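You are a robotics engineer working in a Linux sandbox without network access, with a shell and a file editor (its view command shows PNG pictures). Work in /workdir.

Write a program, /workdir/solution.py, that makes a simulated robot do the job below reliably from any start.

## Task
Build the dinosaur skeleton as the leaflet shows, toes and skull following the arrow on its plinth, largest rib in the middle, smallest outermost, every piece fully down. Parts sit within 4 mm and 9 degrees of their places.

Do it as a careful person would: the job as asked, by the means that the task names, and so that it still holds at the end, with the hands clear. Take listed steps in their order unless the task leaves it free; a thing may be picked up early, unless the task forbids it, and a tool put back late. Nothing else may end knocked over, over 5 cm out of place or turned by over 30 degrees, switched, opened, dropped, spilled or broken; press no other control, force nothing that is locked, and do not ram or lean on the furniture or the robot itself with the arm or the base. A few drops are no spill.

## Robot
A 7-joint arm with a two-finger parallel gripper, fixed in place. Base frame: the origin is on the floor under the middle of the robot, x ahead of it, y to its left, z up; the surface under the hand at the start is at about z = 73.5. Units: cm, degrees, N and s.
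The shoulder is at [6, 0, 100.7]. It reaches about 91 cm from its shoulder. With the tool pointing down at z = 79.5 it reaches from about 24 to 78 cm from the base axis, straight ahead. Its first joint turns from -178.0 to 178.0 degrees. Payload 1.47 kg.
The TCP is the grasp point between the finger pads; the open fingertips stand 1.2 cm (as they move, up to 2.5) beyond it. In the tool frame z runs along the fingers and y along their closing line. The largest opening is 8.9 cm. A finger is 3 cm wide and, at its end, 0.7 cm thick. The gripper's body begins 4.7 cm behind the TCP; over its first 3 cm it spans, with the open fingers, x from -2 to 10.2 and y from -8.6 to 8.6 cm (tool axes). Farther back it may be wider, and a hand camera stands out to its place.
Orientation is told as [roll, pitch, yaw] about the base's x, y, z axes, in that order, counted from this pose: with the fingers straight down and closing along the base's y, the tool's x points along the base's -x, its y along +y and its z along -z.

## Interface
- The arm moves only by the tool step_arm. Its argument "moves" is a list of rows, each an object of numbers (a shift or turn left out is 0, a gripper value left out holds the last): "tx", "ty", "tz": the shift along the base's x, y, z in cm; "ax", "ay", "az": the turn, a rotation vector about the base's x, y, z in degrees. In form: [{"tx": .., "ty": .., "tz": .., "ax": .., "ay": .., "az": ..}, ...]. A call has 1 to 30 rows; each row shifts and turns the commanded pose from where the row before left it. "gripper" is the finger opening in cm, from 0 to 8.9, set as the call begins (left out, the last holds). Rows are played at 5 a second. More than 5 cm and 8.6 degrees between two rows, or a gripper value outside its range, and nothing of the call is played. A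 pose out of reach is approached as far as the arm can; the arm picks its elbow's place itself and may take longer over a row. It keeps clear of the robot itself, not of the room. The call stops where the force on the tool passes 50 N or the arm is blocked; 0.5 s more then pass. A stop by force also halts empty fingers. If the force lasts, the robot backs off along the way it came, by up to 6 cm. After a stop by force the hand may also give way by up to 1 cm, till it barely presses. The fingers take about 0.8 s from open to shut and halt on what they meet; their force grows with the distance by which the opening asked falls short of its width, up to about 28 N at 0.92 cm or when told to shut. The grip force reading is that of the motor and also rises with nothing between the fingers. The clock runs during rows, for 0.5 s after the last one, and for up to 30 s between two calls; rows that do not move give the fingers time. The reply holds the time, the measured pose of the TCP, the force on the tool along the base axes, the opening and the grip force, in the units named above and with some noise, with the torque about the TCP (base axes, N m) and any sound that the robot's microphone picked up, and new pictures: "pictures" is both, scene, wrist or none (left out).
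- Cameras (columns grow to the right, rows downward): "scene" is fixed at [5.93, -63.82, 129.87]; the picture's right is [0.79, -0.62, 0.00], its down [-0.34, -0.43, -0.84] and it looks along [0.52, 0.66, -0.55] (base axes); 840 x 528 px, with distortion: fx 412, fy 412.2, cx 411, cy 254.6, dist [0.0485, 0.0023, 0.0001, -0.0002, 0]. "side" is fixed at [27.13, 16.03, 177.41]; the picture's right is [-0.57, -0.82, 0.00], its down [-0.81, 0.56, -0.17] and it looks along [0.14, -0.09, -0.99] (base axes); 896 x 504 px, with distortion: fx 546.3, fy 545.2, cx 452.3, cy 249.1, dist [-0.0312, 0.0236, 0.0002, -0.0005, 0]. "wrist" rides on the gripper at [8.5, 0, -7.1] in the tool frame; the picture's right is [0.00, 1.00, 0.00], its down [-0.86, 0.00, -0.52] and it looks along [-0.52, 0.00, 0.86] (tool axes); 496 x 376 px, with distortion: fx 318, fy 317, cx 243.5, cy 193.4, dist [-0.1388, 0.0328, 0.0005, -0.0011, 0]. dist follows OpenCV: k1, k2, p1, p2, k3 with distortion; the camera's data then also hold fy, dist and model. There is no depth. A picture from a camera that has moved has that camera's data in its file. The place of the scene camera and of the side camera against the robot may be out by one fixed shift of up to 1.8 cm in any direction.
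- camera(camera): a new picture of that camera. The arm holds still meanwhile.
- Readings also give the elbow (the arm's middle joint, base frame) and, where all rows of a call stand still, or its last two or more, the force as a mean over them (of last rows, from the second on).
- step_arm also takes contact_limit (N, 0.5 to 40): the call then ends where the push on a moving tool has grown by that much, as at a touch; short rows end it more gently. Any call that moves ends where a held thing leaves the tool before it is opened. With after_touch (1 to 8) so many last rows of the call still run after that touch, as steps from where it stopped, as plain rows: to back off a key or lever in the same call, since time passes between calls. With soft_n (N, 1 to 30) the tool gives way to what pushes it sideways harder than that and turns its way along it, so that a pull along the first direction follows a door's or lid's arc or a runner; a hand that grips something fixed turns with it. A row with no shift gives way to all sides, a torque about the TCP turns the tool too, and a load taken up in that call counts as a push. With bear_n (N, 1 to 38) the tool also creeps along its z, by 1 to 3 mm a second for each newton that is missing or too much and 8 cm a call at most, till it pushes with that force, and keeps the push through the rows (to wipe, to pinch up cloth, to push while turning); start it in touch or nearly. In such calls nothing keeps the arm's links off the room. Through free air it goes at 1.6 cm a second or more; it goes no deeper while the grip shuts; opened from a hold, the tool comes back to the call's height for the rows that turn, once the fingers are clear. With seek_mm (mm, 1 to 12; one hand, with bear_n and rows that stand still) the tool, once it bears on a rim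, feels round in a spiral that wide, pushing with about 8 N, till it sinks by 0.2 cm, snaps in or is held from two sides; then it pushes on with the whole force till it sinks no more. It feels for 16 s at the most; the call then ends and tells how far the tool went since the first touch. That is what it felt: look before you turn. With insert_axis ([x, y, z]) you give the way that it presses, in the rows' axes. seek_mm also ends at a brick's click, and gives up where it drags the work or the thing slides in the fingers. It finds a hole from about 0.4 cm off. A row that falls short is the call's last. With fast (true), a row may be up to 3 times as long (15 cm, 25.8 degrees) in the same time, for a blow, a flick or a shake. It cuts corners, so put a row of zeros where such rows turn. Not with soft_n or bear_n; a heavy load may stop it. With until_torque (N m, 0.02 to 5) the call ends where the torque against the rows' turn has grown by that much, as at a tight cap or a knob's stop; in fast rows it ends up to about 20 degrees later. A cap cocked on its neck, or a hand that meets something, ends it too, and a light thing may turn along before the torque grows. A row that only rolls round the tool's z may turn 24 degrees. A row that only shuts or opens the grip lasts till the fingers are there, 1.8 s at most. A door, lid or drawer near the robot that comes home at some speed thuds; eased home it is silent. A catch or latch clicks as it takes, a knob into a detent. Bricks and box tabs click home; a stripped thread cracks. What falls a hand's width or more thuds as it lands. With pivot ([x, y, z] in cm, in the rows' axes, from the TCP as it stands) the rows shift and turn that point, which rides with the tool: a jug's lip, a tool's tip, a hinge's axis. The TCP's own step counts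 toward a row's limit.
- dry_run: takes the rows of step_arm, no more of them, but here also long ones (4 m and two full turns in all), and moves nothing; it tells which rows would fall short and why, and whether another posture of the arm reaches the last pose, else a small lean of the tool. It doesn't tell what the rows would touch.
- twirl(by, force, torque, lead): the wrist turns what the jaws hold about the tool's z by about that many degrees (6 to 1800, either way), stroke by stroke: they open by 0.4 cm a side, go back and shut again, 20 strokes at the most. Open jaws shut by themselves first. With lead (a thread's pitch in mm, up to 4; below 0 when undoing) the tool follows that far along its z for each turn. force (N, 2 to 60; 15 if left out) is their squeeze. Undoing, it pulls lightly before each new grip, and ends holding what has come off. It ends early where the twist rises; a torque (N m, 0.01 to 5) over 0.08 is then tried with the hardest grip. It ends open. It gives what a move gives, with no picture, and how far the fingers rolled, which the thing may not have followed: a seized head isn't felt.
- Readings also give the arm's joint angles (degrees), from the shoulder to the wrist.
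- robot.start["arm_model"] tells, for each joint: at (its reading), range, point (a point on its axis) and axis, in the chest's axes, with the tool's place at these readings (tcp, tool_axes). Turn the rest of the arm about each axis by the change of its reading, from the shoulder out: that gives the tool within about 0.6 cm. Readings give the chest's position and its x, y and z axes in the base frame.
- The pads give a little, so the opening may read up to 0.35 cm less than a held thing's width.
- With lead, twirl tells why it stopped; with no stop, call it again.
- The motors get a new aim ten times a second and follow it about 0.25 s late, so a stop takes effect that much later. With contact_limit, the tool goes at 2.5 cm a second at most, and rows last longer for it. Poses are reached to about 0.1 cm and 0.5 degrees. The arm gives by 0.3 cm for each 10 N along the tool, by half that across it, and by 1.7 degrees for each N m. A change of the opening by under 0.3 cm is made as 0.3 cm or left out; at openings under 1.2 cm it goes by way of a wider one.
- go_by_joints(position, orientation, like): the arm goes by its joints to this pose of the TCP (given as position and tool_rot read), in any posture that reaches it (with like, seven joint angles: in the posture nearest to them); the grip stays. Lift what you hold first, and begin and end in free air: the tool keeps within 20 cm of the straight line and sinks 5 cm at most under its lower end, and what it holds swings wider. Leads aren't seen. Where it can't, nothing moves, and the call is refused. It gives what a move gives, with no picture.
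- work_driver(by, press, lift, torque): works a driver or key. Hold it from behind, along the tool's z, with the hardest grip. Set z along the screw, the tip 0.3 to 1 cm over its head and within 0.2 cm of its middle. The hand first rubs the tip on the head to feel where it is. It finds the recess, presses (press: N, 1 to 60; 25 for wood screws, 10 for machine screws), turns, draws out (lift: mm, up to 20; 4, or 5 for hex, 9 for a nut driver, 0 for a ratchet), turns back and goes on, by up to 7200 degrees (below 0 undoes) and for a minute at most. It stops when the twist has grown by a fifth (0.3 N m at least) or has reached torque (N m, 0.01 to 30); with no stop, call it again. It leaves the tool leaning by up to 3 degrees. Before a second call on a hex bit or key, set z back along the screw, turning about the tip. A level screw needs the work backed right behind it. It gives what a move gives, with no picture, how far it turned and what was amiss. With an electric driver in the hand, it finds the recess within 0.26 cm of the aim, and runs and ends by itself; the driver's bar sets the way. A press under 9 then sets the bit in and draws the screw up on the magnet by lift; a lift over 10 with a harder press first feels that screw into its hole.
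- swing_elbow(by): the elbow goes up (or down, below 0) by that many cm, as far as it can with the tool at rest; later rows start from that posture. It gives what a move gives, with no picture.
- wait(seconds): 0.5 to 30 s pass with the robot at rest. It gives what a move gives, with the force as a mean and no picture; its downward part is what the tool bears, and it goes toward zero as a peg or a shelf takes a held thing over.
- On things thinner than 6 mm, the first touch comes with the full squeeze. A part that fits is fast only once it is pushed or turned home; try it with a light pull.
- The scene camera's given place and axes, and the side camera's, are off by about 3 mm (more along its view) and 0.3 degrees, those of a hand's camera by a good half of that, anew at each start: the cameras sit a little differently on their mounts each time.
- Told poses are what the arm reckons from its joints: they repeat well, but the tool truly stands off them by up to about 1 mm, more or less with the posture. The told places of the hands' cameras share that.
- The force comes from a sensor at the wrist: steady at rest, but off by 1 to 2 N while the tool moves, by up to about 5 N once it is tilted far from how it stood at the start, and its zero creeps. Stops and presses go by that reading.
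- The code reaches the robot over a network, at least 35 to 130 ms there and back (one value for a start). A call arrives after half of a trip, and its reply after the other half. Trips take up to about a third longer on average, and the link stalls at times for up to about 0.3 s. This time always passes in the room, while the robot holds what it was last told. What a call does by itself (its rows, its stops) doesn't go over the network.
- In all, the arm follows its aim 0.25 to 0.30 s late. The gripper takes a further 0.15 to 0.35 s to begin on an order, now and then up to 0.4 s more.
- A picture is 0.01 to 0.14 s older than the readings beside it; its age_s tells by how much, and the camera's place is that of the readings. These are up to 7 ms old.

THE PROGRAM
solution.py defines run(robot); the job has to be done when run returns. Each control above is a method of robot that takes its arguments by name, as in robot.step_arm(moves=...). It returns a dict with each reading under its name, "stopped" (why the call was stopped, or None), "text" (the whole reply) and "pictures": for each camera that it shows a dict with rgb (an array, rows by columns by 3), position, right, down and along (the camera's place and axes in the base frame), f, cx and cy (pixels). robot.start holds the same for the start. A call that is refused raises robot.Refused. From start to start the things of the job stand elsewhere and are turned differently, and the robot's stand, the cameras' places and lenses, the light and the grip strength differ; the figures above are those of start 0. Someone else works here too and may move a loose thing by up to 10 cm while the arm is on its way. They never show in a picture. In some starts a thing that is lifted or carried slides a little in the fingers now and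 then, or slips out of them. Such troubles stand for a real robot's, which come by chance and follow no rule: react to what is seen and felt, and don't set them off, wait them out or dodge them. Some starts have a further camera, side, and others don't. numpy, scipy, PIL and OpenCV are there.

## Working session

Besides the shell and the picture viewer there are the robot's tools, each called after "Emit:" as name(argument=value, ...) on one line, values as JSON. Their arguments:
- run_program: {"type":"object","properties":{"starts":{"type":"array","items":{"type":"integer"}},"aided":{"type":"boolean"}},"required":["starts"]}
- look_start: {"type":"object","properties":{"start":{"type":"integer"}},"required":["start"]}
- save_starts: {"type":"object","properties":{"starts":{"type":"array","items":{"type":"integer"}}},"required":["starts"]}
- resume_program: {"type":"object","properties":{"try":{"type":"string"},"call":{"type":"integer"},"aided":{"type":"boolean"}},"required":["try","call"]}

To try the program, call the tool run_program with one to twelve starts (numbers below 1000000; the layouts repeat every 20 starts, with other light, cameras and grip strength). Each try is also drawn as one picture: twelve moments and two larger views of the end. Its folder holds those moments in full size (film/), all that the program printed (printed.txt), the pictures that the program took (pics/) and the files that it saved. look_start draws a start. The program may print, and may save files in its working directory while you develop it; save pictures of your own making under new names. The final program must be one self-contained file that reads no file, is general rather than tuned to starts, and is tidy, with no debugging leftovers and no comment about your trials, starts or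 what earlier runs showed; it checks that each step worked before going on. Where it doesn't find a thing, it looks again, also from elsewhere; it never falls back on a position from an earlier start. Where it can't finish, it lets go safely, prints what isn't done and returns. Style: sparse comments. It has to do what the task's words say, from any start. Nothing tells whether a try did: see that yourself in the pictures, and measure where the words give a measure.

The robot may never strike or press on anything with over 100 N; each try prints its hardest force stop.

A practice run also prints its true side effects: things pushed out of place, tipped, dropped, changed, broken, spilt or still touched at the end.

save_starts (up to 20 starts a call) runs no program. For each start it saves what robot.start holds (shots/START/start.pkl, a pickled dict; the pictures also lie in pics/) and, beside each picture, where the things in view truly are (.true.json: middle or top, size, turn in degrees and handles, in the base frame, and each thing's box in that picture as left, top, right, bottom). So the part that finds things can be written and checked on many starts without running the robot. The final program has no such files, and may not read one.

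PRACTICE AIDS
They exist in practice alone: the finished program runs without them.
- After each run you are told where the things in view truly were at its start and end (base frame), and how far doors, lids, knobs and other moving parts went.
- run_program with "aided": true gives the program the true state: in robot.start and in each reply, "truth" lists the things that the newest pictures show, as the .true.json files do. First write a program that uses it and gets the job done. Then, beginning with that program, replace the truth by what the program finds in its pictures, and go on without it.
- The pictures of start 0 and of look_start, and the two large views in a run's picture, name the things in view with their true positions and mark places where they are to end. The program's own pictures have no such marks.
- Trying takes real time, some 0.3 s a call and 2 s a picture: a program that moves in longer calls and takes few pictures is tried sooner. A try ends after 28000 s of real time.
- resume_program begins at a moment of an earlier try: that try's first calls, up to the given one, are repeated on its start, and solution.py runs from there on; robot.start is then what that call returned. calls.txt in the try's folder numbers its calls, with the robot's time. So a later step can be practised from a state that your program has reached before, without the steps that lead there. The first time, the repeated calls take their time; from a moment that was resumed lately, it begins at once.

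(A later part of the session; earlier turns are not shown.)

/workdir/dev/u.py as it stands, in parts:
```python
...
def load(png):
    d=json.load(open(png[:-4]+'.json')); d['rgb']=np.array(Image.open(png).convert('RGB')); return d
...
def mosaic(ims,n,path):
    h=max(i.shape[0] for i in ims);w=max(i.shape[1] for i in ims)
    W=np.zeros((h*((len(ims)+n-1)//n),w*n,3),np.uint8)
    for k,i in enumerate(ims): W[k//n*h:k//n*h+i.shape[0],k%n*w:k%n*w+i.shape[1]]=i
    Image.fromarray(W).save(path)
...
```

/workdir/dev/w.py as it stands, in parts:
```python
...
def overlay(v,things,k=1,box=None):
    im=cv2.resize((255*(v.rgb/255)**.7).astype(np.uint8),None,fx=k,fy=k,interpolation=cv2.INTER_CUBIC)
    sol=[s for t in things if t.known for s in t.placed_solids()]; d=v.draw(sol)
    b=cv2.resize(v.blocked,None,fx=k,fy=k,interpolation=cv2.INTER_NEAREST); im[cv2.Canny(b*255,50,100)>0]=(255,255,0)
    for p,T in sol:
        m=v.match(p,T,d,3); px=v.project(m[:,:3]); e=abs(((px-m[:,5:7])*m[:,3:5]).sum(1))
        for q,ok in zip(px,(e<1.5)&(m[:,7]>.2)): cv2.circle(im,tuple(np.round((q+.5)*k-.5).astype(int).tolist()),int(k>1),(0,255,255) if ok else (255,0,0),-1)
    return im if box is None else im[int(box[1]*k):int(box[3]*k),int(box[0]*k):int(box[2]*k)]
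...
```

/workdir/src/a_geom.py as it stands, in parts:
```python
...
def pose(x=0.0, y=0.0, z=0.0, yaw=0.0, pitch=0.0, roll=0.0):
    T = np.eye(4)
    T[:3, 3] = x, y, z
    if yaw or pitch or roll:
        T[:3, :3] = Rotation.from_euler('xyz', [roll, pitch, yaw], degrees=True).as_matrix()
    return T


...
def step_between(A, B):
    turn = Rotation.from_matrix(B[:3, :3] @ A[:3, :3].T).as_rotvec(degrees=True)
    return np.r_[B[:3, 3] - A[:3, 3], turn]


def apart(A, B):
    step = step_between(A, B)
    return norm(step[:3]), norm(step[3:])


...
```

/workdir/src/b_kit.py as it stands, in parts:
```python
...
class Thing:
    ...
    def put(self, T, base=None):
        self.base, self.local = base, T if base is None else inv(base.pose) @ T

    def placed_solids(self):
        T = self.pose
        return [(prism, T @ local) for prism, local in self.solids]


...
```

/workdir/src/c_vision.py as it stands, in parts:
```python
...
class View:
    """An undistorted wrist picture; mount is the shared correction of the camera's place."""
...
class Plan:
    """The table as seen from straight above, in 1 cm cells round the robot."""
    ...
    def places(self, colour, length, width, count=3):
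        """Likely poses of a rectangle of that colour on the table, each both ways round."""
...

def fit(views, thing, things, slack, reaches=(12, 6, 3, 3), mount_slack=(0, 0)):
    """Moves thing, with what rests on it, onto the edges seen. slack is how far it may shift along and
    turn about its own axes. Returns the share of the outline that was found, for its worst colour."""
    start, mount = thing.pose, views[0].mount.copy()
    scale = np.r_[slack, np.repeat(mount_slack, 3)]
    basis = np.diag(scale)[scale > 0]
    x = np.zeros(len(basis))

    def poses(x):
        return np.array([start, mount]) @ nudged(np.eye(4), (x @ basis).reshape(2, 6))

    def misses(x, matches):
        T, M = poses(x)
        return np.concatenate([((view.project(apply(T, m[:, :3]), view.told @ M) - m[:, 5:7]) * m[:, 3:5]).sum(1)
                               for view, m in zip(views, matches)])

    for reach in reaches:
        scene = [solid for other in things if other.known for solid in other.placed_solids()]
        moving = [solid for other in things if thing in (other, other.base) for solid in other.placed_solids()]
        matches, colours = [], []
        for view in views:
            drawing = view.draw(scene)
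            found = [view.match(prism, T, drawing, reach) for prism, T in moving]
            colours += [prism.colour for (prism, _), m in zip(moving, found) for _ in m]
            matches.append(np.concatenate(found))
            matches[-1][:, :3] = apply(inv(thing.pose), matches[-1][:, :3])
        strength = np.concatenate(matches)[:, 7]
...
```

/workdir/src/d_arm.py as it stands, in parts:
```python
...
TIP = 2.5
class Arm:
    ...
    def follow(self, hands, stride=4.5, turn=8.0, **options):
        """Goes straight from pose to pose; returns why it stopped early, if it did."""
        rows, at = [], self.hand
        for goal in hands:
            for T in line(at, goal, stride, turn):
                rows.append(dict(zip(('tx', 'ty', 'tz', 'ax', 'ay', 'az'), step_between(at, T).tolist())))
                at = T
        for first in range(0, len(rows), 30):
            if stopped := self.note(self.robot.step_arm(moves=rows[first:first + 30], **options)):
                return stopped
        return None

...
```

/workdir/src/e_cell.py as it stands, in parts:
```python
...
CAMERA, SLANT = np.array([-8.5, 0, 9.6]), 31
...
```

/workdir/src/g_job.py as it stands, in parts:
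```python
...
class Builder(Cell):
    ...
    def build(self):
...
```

```bash
cd /workdir && cat src/e_cell.py src/g_job.py; cat dev/build.py dev/hook.py dev/w.py dev/u.py dev/c.py
```

```text
# ---------------------------------------------------------------- the workplace

CAMERA, SLANT = np.array([-8.5, 0, 9.6]), 31
WIDE = 8.9


class Cell:
    """Knows where things are, looks at them, and moves the hand among them."""

    def __init__(self, robot):
        self.arm = Arm(robot)
        self.plinth, self.racks, self.leaflet, self.pieces = make_kit()
        self.stands = [self.plinth, *self.racks]
        self.things = [*self.stands, self.leaflet, *self.pieces]
        self.mount, self.table, self.table_hue, self.plan = np.eye(4), 73.5, None, None

    @property
    def held(self):
        return next((piece for piece in self.pieces if piece.base is self.arm), None)

    def solids(self, *but):
        return [solid for thing in self.things if thing.known and thing not in but and thing.base is not self.arm
                for solid in thing.placed_solids()]

    def gaps(self, poses, balls, *but):
        """The least room, up to 5 cm, round these balls at each of the poses."""
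        points = apply(np.reshape(poses, (-1, 4, 4)), balls[:, :3])
        gap, reach = points[..., 2] - self.table, balls[:, 3:] + 5
        for prism, T in self.solids(*but):
            corners = apply(T, prism.rings.reshape(-1, 3))
            near = ((points > corners.min(0) - reach) & (points < corners.max(0) + reach)).all(-1)
            gap[near] = np.minimum(gap[near], prism.distance(apply(inv(T), points[near])))
        return np.minimum((gap - balls[:, 3]).min(1), 5)

    def route(self, start, goal):
        """A way that rises just enough to pass over everything, with room for a piece to slide."""
        balls, margin = hand_balls(self.arm.opening), 1.5
        if self.held:
            balls = np.r_[balls, self.held.balls(self.held.local) + [0, 0, 0, 1]]
        hands = self.arm.between(start, goal)
        tight = np.ones(len(hands), bool)
        while tight.any():
            tight[tight] = self.gaps(hands[tight], balls) < margin
            hands[tight, 2, 3] += 0.7
        z = np.pad(hands[:, 2, 3], 1, 'edge')
        z = np.max([z[:-2], z[1:-1], z[2:]], 0)
        hands[:, 2, 3] = np.minimum(np.maximum.accumulate(z), np.maximum.accumulate(z[::-1])[::-1])
        return [*hands, goal]

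    def travel(self, goal, lead=()):
        """Takes the hand, by way of the poses in lead, to a pose in free air."""
        arm = self.arm
        start = lead[-1] if lead else arm.hand
        distance, turn = apart(start, goal)
        if not self.held and (distance > 20 or turn > 60):
            ends = [raised(T, max(0, self.table + 25 - T[2, 3])) for T in (start, goal)]
            if np.isfinite(arm.strain(ends)).all():
                arm.follow([*lead, ends[0]])
                arm.swing(ends[1])
                start, lead = arm.hand, ()
        stopped = arm.follow([*lead, *self.route(start, goal)])
        distance, turn = apart(arm.hand, goal)
        dbg('travel', p6(goal), arm.joints, stopped or '') if stopped or distance > .5 or abs(arm.joints[2]) > 30 else 0
        if stopped or distance > 1 or turn > 3:
            raise Trouble(f'the arm fell short: {stopped or "out of reach"}')

    def look(self):
        self.arm.rest(1, pictures='wrist')
        return View(self.arm.state['pictures']['wrist'], self.arm.hand, self.arm.opening, self.mount)

    def look_at(self, point, yaws, distance, slant=SLANT):
        """A picture of point, taken looking along whichever of these yaws suits the arm best."""
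        sight = np.array([np.sin(np.radians(SLANT)), 0, -np.cos(np.radians(SLANT))])
        hands = np.array([pose(*point, yaw, SLANT - slant) @ pose(*(-CAMERA - (distance + back) * sight))
                          for back in (0, 3, 6, 10) for yaw in yaws])
        joints, cost = self.arm.postures(hands)
        cost += abs(joints[:, 6] - self.arm.joints[6]) / 300 + np.repeat([0, 0.3, 0.6, 1], len(yaws))
        cost[self.gaps(hands, hand_balls(self.arm.opening)) < 1.5] = np.inf
        if np.isinf(cost.min()):
            return []
        self.travel(hands[cost.argmin()])
        return [self.look()]

    def overview(self, bearings, radius=46, pitch=25):
        views = []
        self.arm.follow([raised(self.arm.hand, max(0, self.table + 32 - self.arm.hand[2, 3]))])
        self.arm.grip(WIDE)
        for bearing in bearings:
            self.arm.swing(pose(*self.arm.shoulder[:2], self.table, bearing) @ pose(radius, 0, 38, 180, pitch))
            views.append(self.look())
        return views

    def spot(self, stand, views):
        """Searches these pictures all over for the plinth or a rack."""
        slab, before = stand.solids[0][0], stand.local
        own, tried = [thing for thing in self.things if stand in (thing, thing.base)], [(0.6, before)]
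        for T in Plan(views, self.table_hue, self.table).places(slab.colour, np.ptp(slab.outline[:, 0]), 2 * slab.half):
            stand.put(T)
            tried.append((fit(views, stand, own, [2, 2, 1, 0, 0, 5], (20, 10, 5, 3)), stand.pose))
        stand.put(max(tried, key=lambda t: t[0])[1])
        dbg('spot', stand.name, np.array([t[0] for t in tried]), p6(stand.pose) if stand.known else None)
        return stand.local is not before

    def survey(self):
        """Finds the plinth, the racks, the leaflet and the free table."""
        views = []
        for bearings, radius in (((-45, 0, 45, 90), 46), ((68, 22, -22, -68), 54), ((-100, -35, 10, 55, 115), 38)):
            views += self.overview(bearings, radius)
            self.table_hue = table_colour(views)
            if all(self.spot(stand, views) for stand in self.stands):
                break
        else:
            raise Trouble('the plinth or a rack is not to be seen')
        self.table = np.median([stand.pose[2, 3] for stand in self.stands])
        centre = np.mean([rack.pose[:3, 3] for rack in self.racks], 0)
        outward = pose(*centre, self.arm.bearing(centre))
        views += self.overview([yaw_of(outward)], 56, 45)
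        self.plan = Plan(views, self.table_hue, self.table)
        for T in self.plan.places(PAPER, 8, 42, 12):
            seen = inv(outward) @ T
            if seen[0, 3] > 8 and abs(seen[1, 3]) < 30 and abs(yaw_of(seen)) < 50:
                self.leaflet.put(T)
                dbg('leaflet', p6(seen))
                break

    def calibrate(self):
        """Works out how the camera sits on the hand from pictures all round the plinth."""
        for _ in range(3):
            views = []
            for turn, distance, slant in ((-135, 26, 31), (-90, 24, 5), (-45, 17, 31), (45, 26, 31),
                                          (90, 20, 55), (135, 17, 31)):
                top = apply(self.plinth.pose, [0, 0, 2])[0]
                views += self.look_at(top, [self.arm.bearing(top) + 180 + turn], distance, slant)
            score = len(views) > 3 and fit(views, self.plinth, self.things, [1, 1, 1, 0, 0, 5], (16, 8, 4, 3), (0.2, 0.2))
            dbg('calibrate', len(views), score, p6(self.mount), p6(self.plinth.pose))
            if score > 0.85:
                self.table = self.plinth.pose[2, 3]
                return
            self.mount[:] = np.eye(4)
            self.survey()
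        raise Trouble('the pictures of the plinth do not agree')

    def track(self, stand, views):
        """Brings the plinth's or a rack's pose up to date; returns how far it has moved, inf if it is gone."""
        before = stand.pose
        score = fit(views, stand, self.things, [1, 1, 0.05, 0, 0, 3])
        dbg('  track', stand.name, score, p6(inv(before) @ stand.pose)[:4])
        if score < 0.65:
            stand.put(before)
            if not self.spot(stand, views):
                return np.inf
        distance, turn = apart(before, stand.pose)
        return distance + turn / 5


# ---------------------------------------------------------------- the job

class Builder(Cell):

    def take(self, piece, grasp, width):
        arm = self.arm
        arm.grip(width + 1.5)
        for _ in range(3):
            goal = piece.pose @ grasp
            top = apply(piece.pose, piece.shape.rim)[:, 2].max()
            self.travel(raised(goal, max(top + 1.5, self.table + 11) - goal[2, 3]))
            moved = self.track(piece.base, [self.look()])
            if moved < 1:
                break
            if np.isinf(moved):
                self.survey()
        goal = piece.pose @ grasp
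        arm.follow([raised(goal, top + 0.7 - goal[2, 3])])
        if arm.follow([goal], stride=0.5, contact_limit=5):
            raise Trouble('the fingers met something')
        arm.settle(goal, [0, 0, 1], 0.1)
        arm.grip(0)
        dbg('  gripped', arm.opening, p6(inv(goal) @ arm.hand))
        if abs(arm.opening - width) > 0.3:
            raise Trouble('the fingers missed it')
        self.track(piece.base, [self.look()])
        held = inv(piece.pose) @ arm.hand
        flat = inv(grasp) @ held
        piece.base, piece.local = arm, inv(grasp @ pose(flat[0, 3], 0, flat[2, 3], pitch=np.degrees(flat[0, 2])))

    def slide_in_hand(self, view):
        """Measures, from where the held piece ends in the picture, how far it has slid down."""
        piece = self.held
        before, slides = piece.pose, np.arange(3.5, -0.6, -0.05)
        corners = view.project(apply(before, piece.shape.rings.mean(0)) - slides[:, None, None] * [0, 0, 1])
        tips = corners[np.arange(len(slides)), corners[..., 1].argmin(1)]
        wood = sample(view.colours(self.table_hue), tips, HIDDEN, cv2.INTER_NEAREST) == WOOD
        slide = slides[np.cumsum(wood - 0.5).argmin()] if wood.any() else 0
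        piece.put(raised(before, -slide), self.arm)
        score = fit([view], piece, self.things, [0, 0.1, 0.5, 0, 0, 0], (6, 3, 3))
        dbg('  in hand', slide, score, p6(inv(before) @ piece.pose)[:3])
        return before[2, 3] - piece.pose[2, 3]

    def hover(self, hand):
        """A pose near this one from which the held piece is seen against no other piece."""
        piece = self.held
        corners = apply(piece.local, piece.shape.rings.mean(0)) - CAMERA
        tip = corners[np.argmax(corners[:, 0] / corners[:, 2])]
        sight = np.concatenate([CAMERA + np.outer(np.arange(1, 2.5, 0.04), tip - [0, 0, slide]) for slide in (-1, 1, 3)])
        hands = np.array([hand @ pose(x, y) for x in (0, -3, 3) for y in (0, -2, 2, -4, 4)])
        room = np.min([prism.distance(apply(inv(T) @ hands, sight)).min(1)
                       for prism, T in self.solids() if prism.colour == WOOD], 0)
        cost = norm(hands[:, :3, 3] - hand[:3, 3], axis=1) / 20 - np.minimum(room, 0.8) + self.arm.strain(hands) / 10
        return self.route(hands[cost.argmin()], hands[cost.argmin()])[0]

    def true_seat(self, piece, turn, view):
        """The piece's place, allowing for how the pieces that bear it stand in their joints."""
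        seat, points, shifts = piece.seat.pose @ turn, [], []
        for support in piece.supports:
            support.put(support.aim, self.plinth)
            sway = 0.1 if support.supports else 0.01
            score = fit([view], support, self.things, [0.03, sway, 0, 1.5, 0, 0.3], (8, 4, 3))
            if score < 0.5:
                support.put(support.aim, self.plinth)
            rim = support.shape.rim
            joint = rim[piece.shape.distance(apply(inv(seat) @ support.aim, rim)).argmin()]
            points.append(apply(support.aim, joint)[0])
            shifts.append(apply(support.pose, joint)[0] - points[-1])
            dbg('  support', score, shifts[-1] @ self.plinth.pose[:3, :3])
        if not points:
            return seat
        span = points[-1] - points[0]
        twist = np.degrees(np.cross(span, shifts[-1] - shifts[0])[2] / max(span @ span, 1))
        return nudged(seat, [*np.mean(shifts, 0)[:2], 0, 0, 0, twist])

    def insert(self, piece, turn):
        arm, depth = self.arm, piece.seat.depth
        lead = line(arm.hand, raised(arm.hand, piece.socket.depth + 0.4), 0.7, 8)
        for _ in range(3):
            self.travel(self.hover(raised(piece.seat.pose @ turn @ inv(piece.local), depth + 2.5)), lead)
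            view, lead = self.look(), ()
            if self.track(self.plinth, [view]) < 1:
                break
        self.slide_in_hand(view)
        seat = self.true_seat(piece, turn, view)
        goal = seat @ inv(piece.local)
        heights = np.arange(0.15 if piece.name in ('tail bone', 'skull') else -0.3, 1, 0.05)
        room = self.gaps([raised(goal, h) for h in heights], hand_balls(arm.opening))
        end = heights[np.argmax(room > 0.03)]
        entry = raised(goal, depth + 0.5)
        arm.follow([raised(goal, arm.hand[2, 3] - goal[2, 3]), entry], stride=1.5)
        arm.settle(entry, piece.local[:3, 3] if not piece.supports else [0, 0, 0])
        dbg('  entry', p6(inv(raised(seat, depth + .5)) @ piece.pose))
        stopped = arm.follow([raised(arm.hand, goal[2, 3] + end - arm.hand[2, 3])], stride=0.25, contact_limit=3)
        dbg('  down', end, p6(inv(seat) @ piece.pose), bool(stopped))
        piece.put(seat, self.plinth)
        arm.grip(2 * piece.shape.half + 0.8)
        top = apply(piece.pose, piece.shape.rim)[:, 2]
        arm.follow([raised(arm.hand, min(top.max() + 1 - arm.hand[2, 3], 5.5))], stride=1)

    def inspect(self, piece):
        views = self.look_at(piece.middle, yaw_of(piece.pose) + np.array([-125, -55, 55, 125]), 20)
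        self.track(self.plinth, views)
        score = fit(views, piece, self.things, [0.05, 0.05, 1, 2, 2, 2])
        dbg('  inspect', score, p6(inv(piece.aim) @ piece.pose))

    def build(self):
        self.survey()
        self.calibrate()
        for piece in self.pieces:
            dbg('=====', piece.name)
            options = [(piece.hold @ pose(yaw=flip), turn) for flip in (0, 180) for turn in piece.turns]
            first, cost = self.arm.postures([piece.pose @ grasp for grasp, _ in options])
            last, more = self.arm.postures([piece.seat.pose @ turn @ grasp for grasp, turn in options])
            grasp, turn = options[np.argmin(cost + more + abs(first - last)[:, 6] / 400)]
            try:
                self.take(piece, grasp, 2 * piece.shape.half)
                self.insert(piece, turn)
                self.inspect(piece)
            except Dropped:
                dbg('DROPPED', p6(self.arm.hand))
                piece.put(None)
                self.overview([self.arm.bearing(self.arm.hand[:3, 3])])
                return


def run(robot):
    Builder(robot).build()
"""build.py [final | test_main.py]: joins src/*.py to solution.py; lines starting with dbg( are dropped in the final build"""
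import sys,glob,re
src=''.join(open(f).read() for f in sorted(glob.glob('/workdir/src/*.py')))
if sys.argv[1:]==['final']:
    src=''.join(l for l in src.splitlines(True) if not l.strip().startswith('dbg(')).rstrip()+'\n'
else:
    for f in sys.argv[1:]: src+='\n'+open(f).read()
    src+=open('/workdir/dev/hook.py').read()
compile(src,'solution.py','exec')
open('/workdir/solution.py','w').write(src)


# ==== development recorder
import pickle as _pickle, time as _time, traceback as _tb
_run = run
class _Rec:
    def __init__(s, robot):
        s._r = robot; s.start = robot.start; s.Refused = robot.Refused; s.log = [('start', {}, robot.start)]
    def __getattr__(s, name):
        f = getattr(s._r, name)
        def call(**k):
            try: r = f(**k)
            except s.Refused as e:
                s.log.append((name, k, 'REFUSED ' + str(e))); dbg('REFUSED', name, e); raise
            s.log.append((name, k, r)); _state['n'] = len(s.log) - 1; _state['t'] = r.get('time_s', _state['t'])
            if r.get('truth'): _state['truth'] = r['truth']
            return r
        return call
_state = {'n': 0, 't': 0, 'f': None, 'truth': None}
def dbg(*a):
    with np.printoptions(precision=2, suppress=True, linewidth=200):
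        print('[%d %.0f]' % (_state['n'], _state['t']), *[round(float(x), 2) if isinstance(x, (float, np.floating)) else x for x in a], file=_state['f'], flush=True)
def p6(T):
    return np.r_[T[:3, 3], Rotation.from_matrix(T[:3, :3]).as_euler('xyz', degrees=True)[::-1]]
def run(robot):
    r = _Rec(robot); _state['f'] = None if type(robot).__name__ == 'Replay' else open('log.txt', 'w'); t = _time.process_time()
    try: _run(r)
    except Exception: dbg(_tb.format_exc()); print(_tb.format_exc()[-600:])
    finally:
        dbg('cpu', _time.process_time() - t)
        if _state['f']: _pickle.dump(r.log, open('rec.pkl', 'wb'))
import sys,subprocess,time; sys.path[:0]=['/workdir/dev','/workdir']
from u import *
exec(''.join(open(f).read() for f in sorted(glob.glob('/workdir/src/*.py'))))
def dbg(*a): print(*[round(float(x),2) if isinstance(x,(float,np.floating)) else x for x in a])
def p6(T): return np.r_[T[:3,3],Rotation.from_matrix(T[:3,:3]).as_euler('xyz',degrees=True)[::-1]]
_s=pickle.load(open('/workdir/shots/0/start.pkl','rb')); _c=_s['pictures']['wrist']
def camT(c):
    R,C=RC(c);T=np.eye(4);T[:3,:3]=R.T;T[:3,3]=C;return T
CAM=inv(pose(*_s['position'])@pose(z=-2.5))@camT(_c)
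def mkview(c,g,mount): return View(c,camT(c)@inv(CAM),g,mount)
def overlay(v,things,k=1,box=None):
    im=cv2.resize((255*(v.rgb/255)**.7).astype(np.uint8),None,fx=k,fy=k,interpolation=cv2.INTER_CUBIC)
    sol=[s for t in things if t.known for s in t.placed_solids()]; d=v.draw(sol)
    b=cv2.resize(v.blocked,None,fx=k,fy=k,interpolation=cv2.INTER_NEAREST); im[cv2.Canny(b*255,50,100)>0]=(255,255,0)
    for p,T in sol:
        m=v.match(p,T,d,3); px=v.project(m[:,:3]); e=abs(((px-m[:,5:7])*m[:,3:5]).sum(1))
        for q,ok in zip(px,(e<1.5)&(m[:,7]>.2)): cv2.circle(im,tuple(np.round((q+.5)*k-.5).astype(int).tolist()),int(k>1),(0,255,255) if ok else (255,0,0),-1)
    return im if box is None else im[int(box[1]*k):int(box[3]*k),int(box[0]*k):int(box[2]*k)]
def rs(s): return {k:round(float(v),2) for k,v in s.items()}
PAL=np.uint8([(220,200,160),(60,90,200),(0,160,0),(255,255,255),(200,60,0),(90,90,90),(0,0,0)])
import numpy as np, json, cv2, pickle, glob, os
from PIL import Image
np.set_printoptions(precision=3,suppress=True,linewidth=200)
def load(png):
    d=json.load(open(png[:-4]+'.json')); d['rgb']=np.array(Image.open(png).convert('RGB')); return d
def KD(c): return np.array([[c['f'],0,c['cx']],[0,c.get('fy',c['f']),c['cy']],[0,0,1.]]),np.array(c.get('dist',[0]*5),float)
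def RC(c):
    R=np.array([c['right'],c['down'],c['along']],float); u,s,v=np.linalg.svd(R); return u@v,np.array(c['position'],float)
def proj(c,P):
    R,C=RC(c);K,D=KD(c); q=(np.asarray(P,float)-C)@R.T
    x=q[...,0]/q[...,2];y=q[...,1]/q[...,2];r=x*x+y*y;k=1+D[0]*r+D[1]*r*r+D[4]*r**3
    return np.stack([K[0,0]*(x*k+2*D[2]*x*y+D[3]*(r+2*x*x))+K[0,2],K[1,1]*(y*k+D[2]*(r+2*y*y)+2*D[3]*x*y)+K[1,2]],-1)
def ray(c,uv):
    R,C=RC(c);K,D=KD(c); p=cv2.undistortPoints(np.array(uv,float).reshape(-1,1,2),K,D).reshape(-1,2)
    d=np.c_[p,np.ones(len(p))]@R; return C,d/np.linalg.norm(d,axis=1)[:,None]
def onz(c,uv,z):
    C,d=ray(c,uv); return C+d*((z-C[2])/d[:,2])[:,None]
def tri(*cu):
    A=np.zeros((3,3));b=np.zeros(3)
    for c,uv in cu:
        C,d=ray(c,[uv]);M=np.eye(3)-np.outer(d[0],d[0]);A+=M;b+=M@C
    return np.linalg.solve(A,b)
def rect(c,O,U,V,ur,vr,s=40,grid=1.0):
    u=np.arange(ur[0],ur[1],1/s);v=np.arange(vr[1],vr[0],-1/s)
    P=np.asarray(O)+u[None,:,None]*np.asarray(U)+v[:,None,None]*np.asarray(V)
    m=proj(c,P).astype(np.float32)
    im=cv2.remap(c['rgb'],m[...,0],m[...,1],cv2.INTER_CUBIC)
    if grid:
        im=(255*(im/255.)**0.7).astype(np.uint8)
        o=im.copy()
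        for a in np.arange(np.ceil(ur[0]),ur[1],grid):
            x=int(round((a-ur[0])*s));cv2.line(o,(x,0),(x,9999),(0,255,255),1);cv2.putText(im,'%g'%a,(x+1,10),0,.35,(255,255,0))
        for a in np.arange(np.ceil(vr[0]),vr[1],grid):
            y=int(round((vr[1]-a)*s));cv2.line(o,(0,y),(9999,y),(0,255,255),1);cv2.putText(im,'%g'%a,(0,y-1),0,.35,(255,255,0))
        im=cv2.addWeighted(im,.78,o,.22,0)
    return im
def mosaic(ims,n,path):
    h=max(i.shape[0] for i in ims);w=max(i.shape[1] for i in ims)
    W=np.zeros((h*((len(ims)+n-1)//n),w*n,3),np.uint8)
    for k,i in enumerate(ims): W[k//n*h:k//n*h+i.shape[0],k%n*w:k%n*w+i.shape[1]]=i
    Image.fromarray(W).save(path)
LA=np.array([[-10.5,.2],[-3.5,.2],[3.5,.05],[10.5,.05],[-.2,8.5]])
LB=np.array([[9.8,7],[9.8,0],[-10,7],[-10,-7],[0,0],[0,7],[-10,0],[-2.5,-7],[4,-7],[11,-6.355]])
def T2(x,y,z,yaw):
    c,s=np.cos(np.radians(yaw)),np.sin(np.radians(yaw)); return np.array([[c,-s,0,x],[s,c,0,y],[0,0,1,z],[0,0,0,1.]])
def fit2(L,P):
    a=L-L.mean(0);b=P-P.mean(0);th=np.arctan2((a[:,0]*b[:,1]-a[:,1]*b[:,0]).sum(),(a*b).sum())
    R=np.array([[np.cos(th),-np.sin(th)],[np.sin(th),np.cos(th)]]);o=P.mean(0)-R@L.mean(0)
    return T2(o[0],o[1],74.3,np.degrees(th))
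def frames(T):
    a=[t for t in T if 'leg' in t['name'] or t['name']=='backbone']; b=[t for t in T if t not in a and 'plinth' not in t['name']]
    return T2(*T[0]['centre'][:2],75.5,T[0]['yaw']+180),fit2(LA,np.array([t['centre'][:2] for t in a])),fit2(LB,np.array([t['centre'][:2] for t in b]))
def layout(n):
    for c in ('scene','side'):
        T=json.load(open('/workdir/shots/%d/pics/000_%s.true.json'%(n%20,c)))['things']
        if len(T)==16: return frames(T)
def wrists(d): return [load(f) for f in sorted(glob.glob(d+'/pics/*_wrist.png'))[1:]]
import sys,pickle,glob,numpy as np
d=sorted(glob.glob('/workdir/runs/*%s*'%sys.argv[1]))[-1]; L=pickle.load(open(d+'/rec.pkl','rb'))
np.set_printoptions(precision=2,suppress=True,linewidth=200)
for i in range(int(sys.argv[2]),min(len(L),int(sys.argv[3])+1)):
    n,k,r=L[i]; k=dict(k)
    if 'moves' in k: m=k.pop('moves'); k['sum']=(len(m),np.array([[x.get(a,0) for a in('tx','ty','tz','ax','ay','az')] for x in m]).sum(0).round(2).tolist())
    if isinstance(r,str): print(i,n,k,r); continue
    ex=[l[:200] for l in r['text'].split('\n') if l.split(':')[0] not in('time_s','position','tool_rot','ft_force','torque','grip_width','grasp_force','joint angles','elbow','chest position','chest axes',"joints allow a turn about the tool's z of") and 'pics/' not in l]
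    print(i,n[:4],k if n=='step_arm' else '',r['position'],r['tool_rot'],r['ft_force'],r['grip_width'],ex)
```

View /workdir/start0/pics/000_scene.png

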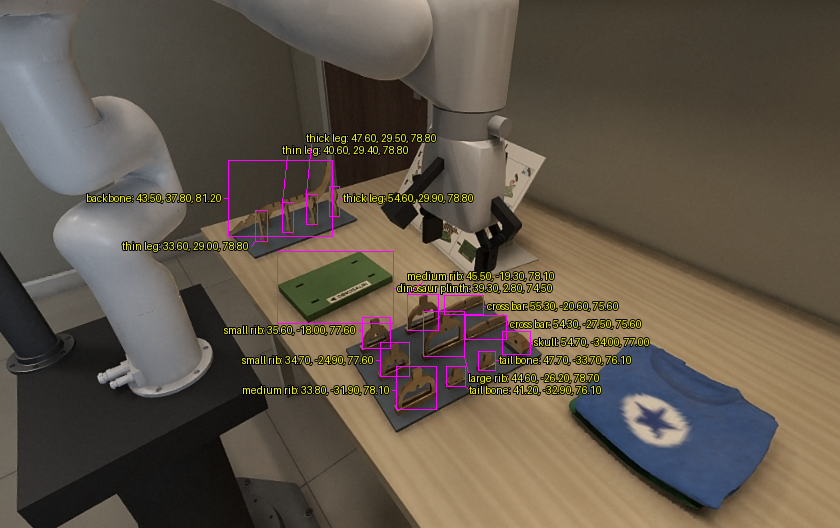

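```bash
cd /workdir && python3 - <<'E'
import re
p='src/d_arm.py'; s=open(p).read()
s=s.replace("""                rows.append(dict(zip(('tx', 'ty', 'tz', 'ax', 'ay', 'az'), step_between(at, T).tolist())))
""","""                step = step_between(at @ pose(z=TIP), T @ pose(z=TIP))
                rows.append(dict(zip(('tx', 'ty', 'tz', 'ax', 'ay', 'az'), step.tolist())))
""")
open(p,'w').write(s)
E
python3 dev/build.py
```

```text
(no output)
```

Emit:
run_program(starts=[1], aided=true)

```text
start 1: the program ran to its end; ended at 633 s after 360 calls; force stops 1, the hardest at 55 N; side effects: none; picture: runs/013_start1/film.png
truly, at the start (base frame, cm): dinosaur plinth middle [28.5, 43.8, 74.5], turned 170.0 degrees; thin leg middle [7.4, 51.1, 78.8], turned -48.0 degrees; thin leg middle [12.6, 55.8, 78.8], turned -48.0 degrees; thick leg middle [17.9, 60.4, 78.8], turned -48.0 degrees; thick leg middle [23.0, 65.1, 78.8], turned -48.0 degrees; cross bar middle [58.0, 31.9, 75.6], turned -47.0 degrees; cross bar middle [62.8, 26.7, 75.6], turned -47.0 degrees; backbone middle [9.4, 64.1, 81.2], turned -138.0 degrees; small rib middle [43.5, 18.4, 77.6], turned -47.0 degrees; medium rib middle [53.0, 8.1, 78.1], turned -47.0 degrees; large rib middle [55.6, 20.1, 78.7], turned -47.0 degrees; medium rib middle [50.8, 25.2, 78.1], turned -47.0 degrees; small rib middle [48.3, 13.3, 77.6], turned -47.0 degrees; tail bone middle [58.5, 13.2, 76.1], turned -47.0 degrees; tail bone middle [63.3, 17.6, 76.1], turned -47.0 degrees; skull middle [68.0, 22.9, 77.0], turned -47.0 degrees
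truly, at the end (base frame, cm): dinosaur plinth middle [28.5, 43.7, 74.5], turned 170.0 degrees; thin leg middle [36.1, 45.6, 78.8], turned 170.0 degrees; thin leg middle [27.1, 41.4, 75.7], turned 22.0 degrees; thick leg middle [33.7, 39.3, 79.3], turned -9.0 degrees; thick leg middle [36.4, 46.3, 79.4], turned -6.0 degrees; cross bar middle [20.8, 44.0, 76.8], turned -6.0 degrees; cross bar middle [33.1, 42.8, 83.4], turned -6.0 degrees; backbone middle [26.1, 44.2, 84.9], turned 1.0 degrees; small rib middle [23.6, 46.7, 77.5], turned -9.0 degrees; medium rib middle [31.0, 44.2, 85.5], turned -3.0 degrees; large rib middle [27.0, 44.2, 82.9], turned -1.0 degrees; medium rib middle [24.7, 45.0, 78.7], turned -8.0 degrees; small rib middle [34.4, 44.3, 87.0], turned -2.0 degrees; tail bone middle [41.0, 41.8, 75.3], turned -9.0 degrees; tail bone middle [38.3, 42.2, 77.3], turned -9.0 degrees; skull middle [15.2, 45.6, 74.2], turned -158.0 degrees
```

```bash
cd /workdir && head -75 runs/013_start1/log.txt; ls runs/013_start1/pics | head -40
```

```text
[9 18] spot plinth [0.6  0.   0.99] [28.45 43.88 73.25 -9.53  0.    0.  ]
[9 18] spot leg rack [0.6  0.96 0.04 0.05 0.07 0.04 0.02] [12.58 61.07 73.24 42.26  0.    0.  ]
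[9 18] spot rib rack [0.6  0.97 0.37 0.09 0.05 0.02 0.02] [55.66 20.11 73.24 42.76  0.    0.  ]
[12 24] leaflet [55.23 -1.73  0.    1.73  0.    0.  ]
[28 51] calibrate 6 1.0 [-0.06  0.02 -0.11  0.11  0.05 -0.08] [28.44 43.8  73.47 -9.64  0.    0.  ]
[28 51] ===== thin leg
[33 61]   track leg rack 0.9 [-0.07 -0.12  0.2  -0.04]
[36 67]   gripped 0.48 [-0.01  0.02 -0.03 -0.31  0.1   0.4 ]
[37 68]   track leg rack 0.86 [ 0.01  0.01  0.02 -0.01]
[39 74]   track plinth 0.98 [-0.02  0.02  0.02 -0.02]
[39 74]   in hand -0.05 1.0 [-0.    0.07 -0.07]
[44 79]   entry [-0.02  0.07 -0.03 -0.04 -0.3  -0.2 ]
[45 81]   down -0.3 [ 0.03  0.05 -0.13 -0.04 -0.3  -0.1 ] True
[49 89]   track plinth 0.83 [-0.05 -0.03 -0.07 -0.04]
[49 89]   inspect 0.83 [ 0.    0.01  0.06 -0.29  0.33 -0.33]
[49 89] ===== thin leg
[54 97]   track leg rack 0.91 [-0.02 -0.01 -0.03  0.02]
[57 103]   gripped 0.48 [-0.04 -0.05  0.08 -0.12  0.1  -0.1 ]
[58 104]   track leg rack 0.93 [ 0.01  0.02  0.02 -0.01]
[60 110]   track plinth 0.62 [ 0.03  0.01  0.01 -0.02]
[60 110] spot plinth [0.6  0.62 0.79] [ 28.43  43.81  73.44 170.29   0.     0.  ]
[62 117]   track plinth 0.0 [-0.02  0.02  0.03  0.1 ]
[62 117] spot plinth [0.6 0.  1. ] [28.44 43.78 73.47 -9.62  0.    0.  ]
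[64 124]   track plinth 0.63 [-0.02  0.03 -0.04 -0.05]
[64 124] spot plinth [0.6  0.65 0.8 ] [ 28.44  43.82  73.43 170.33   0.     0.  ]
[64 124]   in hand -0.1 1.0 [-0.    0.02 -0.06]
[69 133]   entry [-3.51  1.62  2.61 44.57 -0.1   0.3 ]
[70 136]   down -0.3 [-3.54  1.61  1.15 44.57 -0.1   0.3 ] True
[76 147]   track plinth 0.0 [0.04 0.   0.   0.14]
[76 147] spot plinth [0.6  0.05 0.  ] [ 28.44  43.82  73.43 170.33   0.     0.  ]
[76 147]   inspect 0.2 [-0.   -0.01  0.78  0.09 -0.43  0.06]
[76 147] ===== thick leg
[81 158]   track leg rack 0.89 [ 0.01 -0.   -0.02 -0.02]
[84 164]   gripped 0.48 [-0.03 -0.04 -0.01  0.01 -0.2  -0.  ]
[85 165]   track leg rack 0.89 [-0.03 -0.    0.01 -0.03]
[87 170]   track plinth 0.02 [-0.    0.02  0.02  0.01]
[87 170] spot plinth [0.6  0.02 0.16] [ 28.44  43.82  73.43 170.33   0.     0.  ]
[89 172]   track plinth 0.02 [-0.    0.01  0.05  0.01]
[89 172] spot plinth [0.6  0.02 0.17] [ 28.44  43.82  73.43 170.33   0.     0.  ]
[91 175]   track plinth 0.04 [ 0.   -0.    0.04  0.  ]
[91 175] spot plinth [0.6  0.04 0.14] [ 28.44  43.82  73.43 170.33   0.     0.  ]
[91 175]   in hand 0.1 0.95 [ 0.   -0.01 -0.1 ]
[92 176]   entry [ 0.01 -0.03  0.02 -0.03 -0.1  -0.4 ]
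[93 179]   down -0.3 [-0.01 -0.03 -0.09 -0.03  0.   -0.4 ] True
[97 186]   track plinth 0.04 [0.02 0.   0.02 0.11]
[97 186] spot plinth [0.6  0.01 0.03] [ 28.44  43.82  73.43 170.33   0.     0.  ]
[97 186]   inspect 0.84 [ 0.   -0.    0.01  0.13  0.39  0.14]
[97 186] ===== thick leg
[102 195]   track leg rack 0.94 [-0.02  0.01 -0.04  0.03]
[105 201]   gripped 0.51 [-0.02 -0.01 -0.01 -0.19 -0.1   0.  ]
[106 202]   track leg rack 0.87 [-0.01 -0.   -0.   -0.02]
[108 207]   track plinth 0.04 [0.   0.03 0.04 0.07]
[108 207] spot plinth [0.6  0.04 0.02] [ 28.44  43.82  73.43 170.33   0.     0.  ]
[110 209]   track plinth 0.04 [-0.02  0.12  0.04 -0.41]
[110 209] spot plinth [0.6  0.06 0.06] [ 28.44  43.82  73.43 170.33   0.     0.  ]
[112 211]   track plinth 0.04 [-0.02  0.11  0.02 -0.41]
[112 211] spot plinth [0.6  0.06 0.08] [ 28.44  43.82  73.43 170.33   0.     0.  ]
[112 211]   in hand 1.7 0.47 [ 0.01 -0.08 -1.81]
[117 216]   entry [-0.04 -0.42  0.97 -0.13  0.   -0.5 ]
[118 217]   down -0.3 [-0.04 -0.49  2.69 -0.13  0.   -0.7 ] True
[122 224]   track plinth 0.06 [-0.02  0.13  0.02 -0.4 ]
[122 224] spot plinth [0.6  0.12 0.07] [ 28.44  43.82  73.43 170.33   0.     0.  ]
[122 224]   inspect 0.39 [-0.04 -0.02  0.32 -0.77 -1.75 -0.  ]
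[122 224] ===== cross bar
[127 232]   track rib rack 0.93 [-0.17  0.04  0.2  -0.06]
[130 237]   gripped 0.48 [ 0.02  0.02  0.04 -0.31  0.1   0.1 ]
[131 238]   track rib rack 0.71 [ 0.04  0.01  0.02 -0.02]
[133 244]   track plinth 0.02 [-0.03  0.12  0.06 -0.45]
[133 244] spot plinth [0.6  0.01 0.16] [ 28.44  43.82  73.43 170.33   0.     0.  ]
[135 246]   track plinth 0.02 [-0.03  0.15  0.05 -0.43]
[135 246] spot plinth [0.6 0.  0. ] [ 28.44  43.82  73.43 170.33   0.     0.  ]
[137 249]   track plinth 0.02 [-0.05  0.13  0.06 -0.47]
[137 249] spot plinth [0.6  0.01 0.14] [ 28.44  43.82  73.43 170.33   0.     0.  ]
[137 249]   in hand 0.1 0.93 [ 0.    0.02 -0.13]
[137 249]   support 0.0 [-0.  0.  0.]
000_scene.json
000_scene.png
000_side.json
000_side.png
000_wrist.json
000_wrist.png
003_wrist.json
003_wrist.png
006_wrist.json
006_wrist.png
009_wrist.json
009_wrist.png
011_wrist.json
011_wrist.png
016_wrist.json
016_wrist.png
021_wrist.json
021_wrist.png
024_wrist.json
024_wrist.png
026_wrist.json
026_wrist.png
031_wrist.json
031_wrist.png
034_wrist.json
034_wrist.png
037_wrist.json
037_wrist.png
043_wrist.json
043_wrist.png
049_wrist.json
049_wrist.png
052_wrist.json
052_wrist.png
064_wrist.json
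064_wrist.png
071_wrist.json
071_wrist.png
076_wrist.json
076_wrist.png
```

```bash
cd /workdir && cat > dev/r.py <<'E'
"""exec me: rec(pattern) -> log list; vw(L,i,mount) -> View of call i; replay(pattern, upto) -> Builder after replaying"""
exec(open('/workdir/dev/w.py').read())
def rdir(p): return sorted(glob.glob('/workdir/runs/*%s'%p) or glob.glob('/workdir/runs/%s*'%p))[-1]
def rec(p): return pickle.load(open(rdir(p)+'/rec.pkl','rb'))
def handof(r):
    a,b,c=r['tool_rot']; return pose(*r['position'],c,b,a)@pose(z=-TIP)
def vw(L,i,mount=None):
    r=L[i][2]; return View(r['pictures']['wrist'],handof(r),r['grip_width'],np.eye(4) if mount is None else mount)
class End(BaseException): pass
class Replay:
    class Refused(Exception): pass
    def __init__(s,L,upto): s.L=L; s.i=0; s.start=L[0][2]; s.upto=upto
    def __getattr__(s,name):
        def call(**k):
            s.i+=1
            if s.i>s.upto or s.i>=len(s.L): raise End()
            n,kk,r=s.L[s.i]
            if n!=name or kk.get('pictures')!=k.get('pictures'): print('DIVERGED at',s.i,n,name); raise End()
            if isinstance(r,str): raise s.Refused(r)
            return r
        return call
def replay(p,upto,quiet=True):
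    global dbg
    L=rec(p); b=Builder(Replay(L,upto)); old=dbg
    if quiet: dbg=lambda *a:0
    try: b.build()
    except End: pass
    dbg=old
    return b,L
def gam(im): return (255*(np.asarray(im)/255.)**.7).astype(np.uint8)
def label(im,t): im=np.ascontiguousarray(im); cv2.putText(im,str(t),(3,14),0,.5,(255,255,0),1); return im
E
cat > dev/p.py <<'E'
"""p.py RUN i j k ... : mosaic of the wrist pictures of those calls -> /tmp/p.png"""
exec(open('/workdir/dev/r.py').read())
L=rec(sys.argv[1]); ids=[]
for a in sys.argv[2:]:
    ids+=[i for i in range(int(a.split('-')[0]),min(len(L),int(a.split('-')[-1])+1)) if not isinstance(L[i][2],str) and L[i][2].get('pictures',{}).get('wrist')]
mosaic([label(gam(L[i][2]['pictures']['wrist']['rgb']),i) for i in ids],min(3,len(ids)) if len(ids)!=4 else 2,'/tmp/p.png')
E
cat > /tmp/t.py <<'E'
exec(open('/workdir/dev/r.py').read())
b,L=replay('013',59)
ims=[]
for i in (39,49,60):
    b.arm.state=L[i][2]
    v=vw(L,i,b.mount); ims.append(overlay(v,b.things if i==60 else [b.plinth],1))
mosaic(ims,3,'/tmp/p.png')
E
python3 /tmp/t.py
```

```text
(no output)
```

View /tmp/p.png

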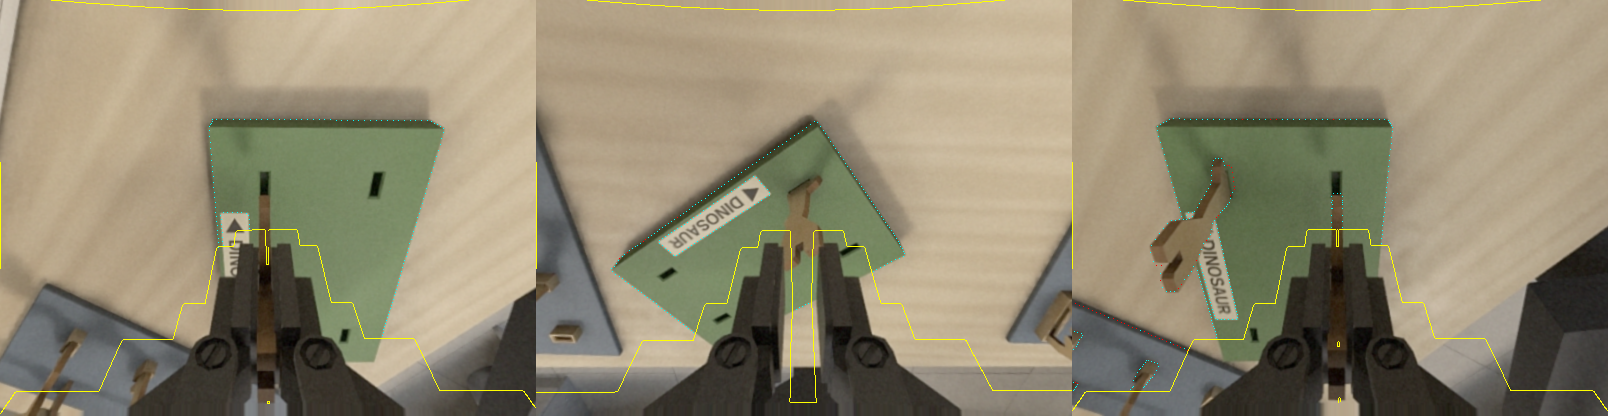

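```bash
cd /workdir && python3 - <<'E'
p='src/c_vision.py'; s=open(p).read()
s=s.replace('''def fit(views, thing, things, slack, reaches=(12, 6, 3, 3), mount_slack=(0, 0)):
    """Moves thing, with what rests on it, onto the edges seen. slack is how far it may shift along and
    turn about its own axes. Returns the share of the outline that was found, for its worst colour."""''','''def fit(views, thing, things, slack, reaches=(12, 6, 3, 3), mount_slack=(0, 0), riders=()):
    """Moves thing, with its riders, onto the edges seen. slack is how far it may shift along and turn
    about its own axes. Returns the share of the outline that was found, for its worst colour."""''')
s=s.replace("moving = [solid for other in things if thing in (other, other.base) for solid in other.placed_solids()]","moving = [solid for other in (thing, *riders) for solid in other.placed_solids()]")
open(p,'w').write(s)
p='src/e_cell.py'; s=open(p).read()
s=s.replace('''        own, tried = [thing for thing in self.things if stand in (thing, thing.base)], [(0.6, before)]
        for T in Plan(views, self.table_hue, self.table).places(slab.colour, np.ptp(slab.outline[:, 0]), 2 * slab.half):
            stand.put(T)
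            tried.append((fit(views, stand, own, [2, 2, 1, 0, 0, 5], (20, 10, 5, 3)), stand.pose))
''','''        riders, tried = [piece for piece in self.pieces if piece.base is stand], [(0.6, before)]
        for T in Plan(views, self.table_hue, self.table).places(slab.colour, np.ptp(slab.outline[:, 0]), 2 * slab.half):
            if before is None or apart(before, T)[1] < 90:
                stand.put(T)
                score = fit(views, stand, [stand, *riders], [2, 2, 1, 0, 0, 5], (20, 10, 5, 3),
                            riders=riders if before is None else ())
                tried.append((score, stand.pose))
''')
s=s.replace("CAMERA, SLANT = np.array([-8.5, 0, 9.6]), 31","CAMERA, SLANT = np.array([-8.5, 0, 9.6]), 19")
s=s.replace("""((-135, 26, 31), (-90, 24, 5), (-45, 17, 31), (45, 26, 31),
                                          (90, 20, 55), (135, 17, 31))""","""((-135, 26, 19), (-90, 24, 0), (-45, 18, 19), (45, 26, 19),
                                          (90, 20, 45), (135, 18, 19))""")
open(p,'w').write(s)
E
python3 dev/build.py
```

```text
(no output)
```

Emit:
run_program(starts=[1], aided=true)

```text
start 1: the program ran to its end; ended at 557 s after 303 calls; force stops 0; side effects: none; picture: runs/014_start1/film.png
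truly, at the start (base frame, cm): dinosaur plinth middle [28.5, 43.8, 74.5], turned 170.0 degrees; thin leg middle [7.4, 51.1, 78.8], turned -48.0 degrees; thin leg middle [12.6, 55.8, 78.8], turned -48.0 degrees; thick leg middle [17.9, 60.4, 78.8], turned -48.0 degrees; thick leg middle [23.0, 65.1, 78.8], turned -48.0 degrees; cross bar middle [58.0, 31.9, 75.6], turned -47.0 degrees; cross bar middle [62.8, 26.7, 75.6], turned -47.0 degrees; backbone middle [9.4, 64.1, 81.2], turned -138.0 degrees; small rib middle [43.5, 18.4, 77.6], turned -47.0 degrees; medium rib middle [53.0, 8.1, 78.1], turned -47.0 degrees; large rib middle [55.6, 20.1, 78.7], turned -47.0 degrees; medium rib middle [50.8, 25.2, 78.1], turned -47.0 degrees; small rib middle [48.3, 13.3, 77.6], turned -47.0 degrees; tail bone middle [58.5, 13.2, 76.1], turned -47.0 degrees; tail bone middle [63.3, 17.6, 76.1], turned -47.0 degrees; skull middle [68.0, 22.9, 77.0], turned -47.0 degrees
truly, at the end (base frame, cm): dinosaur plinth middle [28.5, 43.8, 74.5], turned 170.0 degrees; thin leg middle [36.1, 45.9, 78.8], turned 170.0 degrees; thin leg middle [35.0, 39.2, 78.8], turned 171.0 degrees; thick leg middle [22.2, 48.3, 78.8], turned 170.0 degrees; thick leg middle [21.1, 41.6, 78.8], turned 170.0 degrees; cross bar middle [35.4, 42.6, 82.6], turned -10.0 degrees; cross bar middle [21.5, 45.0, 82.6], turned -9.0 degrees; backbone middle [27.0, 44.1, 86.4], turned 171.0 degrees; small rib middle [33.0, 43.1, 84.2], turned -9.0 degrees; medium rib middle [26.2, 44.2, 83.6], turned -9.0 degrees; large rib middle [28.5, 43.8, 83.1], turned -9.0 degrees; medium rib middle [30.7, 43.5, 83.6], turned -10.0 degrees; small rib middle [23.9, 44.6, 84.2], turned -8.0 degrees; tail bone middle [15.8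, 46.0, 83.0], turned -9.0 degrees; tail bone middle [18.6, 45.4, 84.2], turned -9.0 degrees; skull middle [42.9, 41.4, 92.7], turned 171.0 degrees
```

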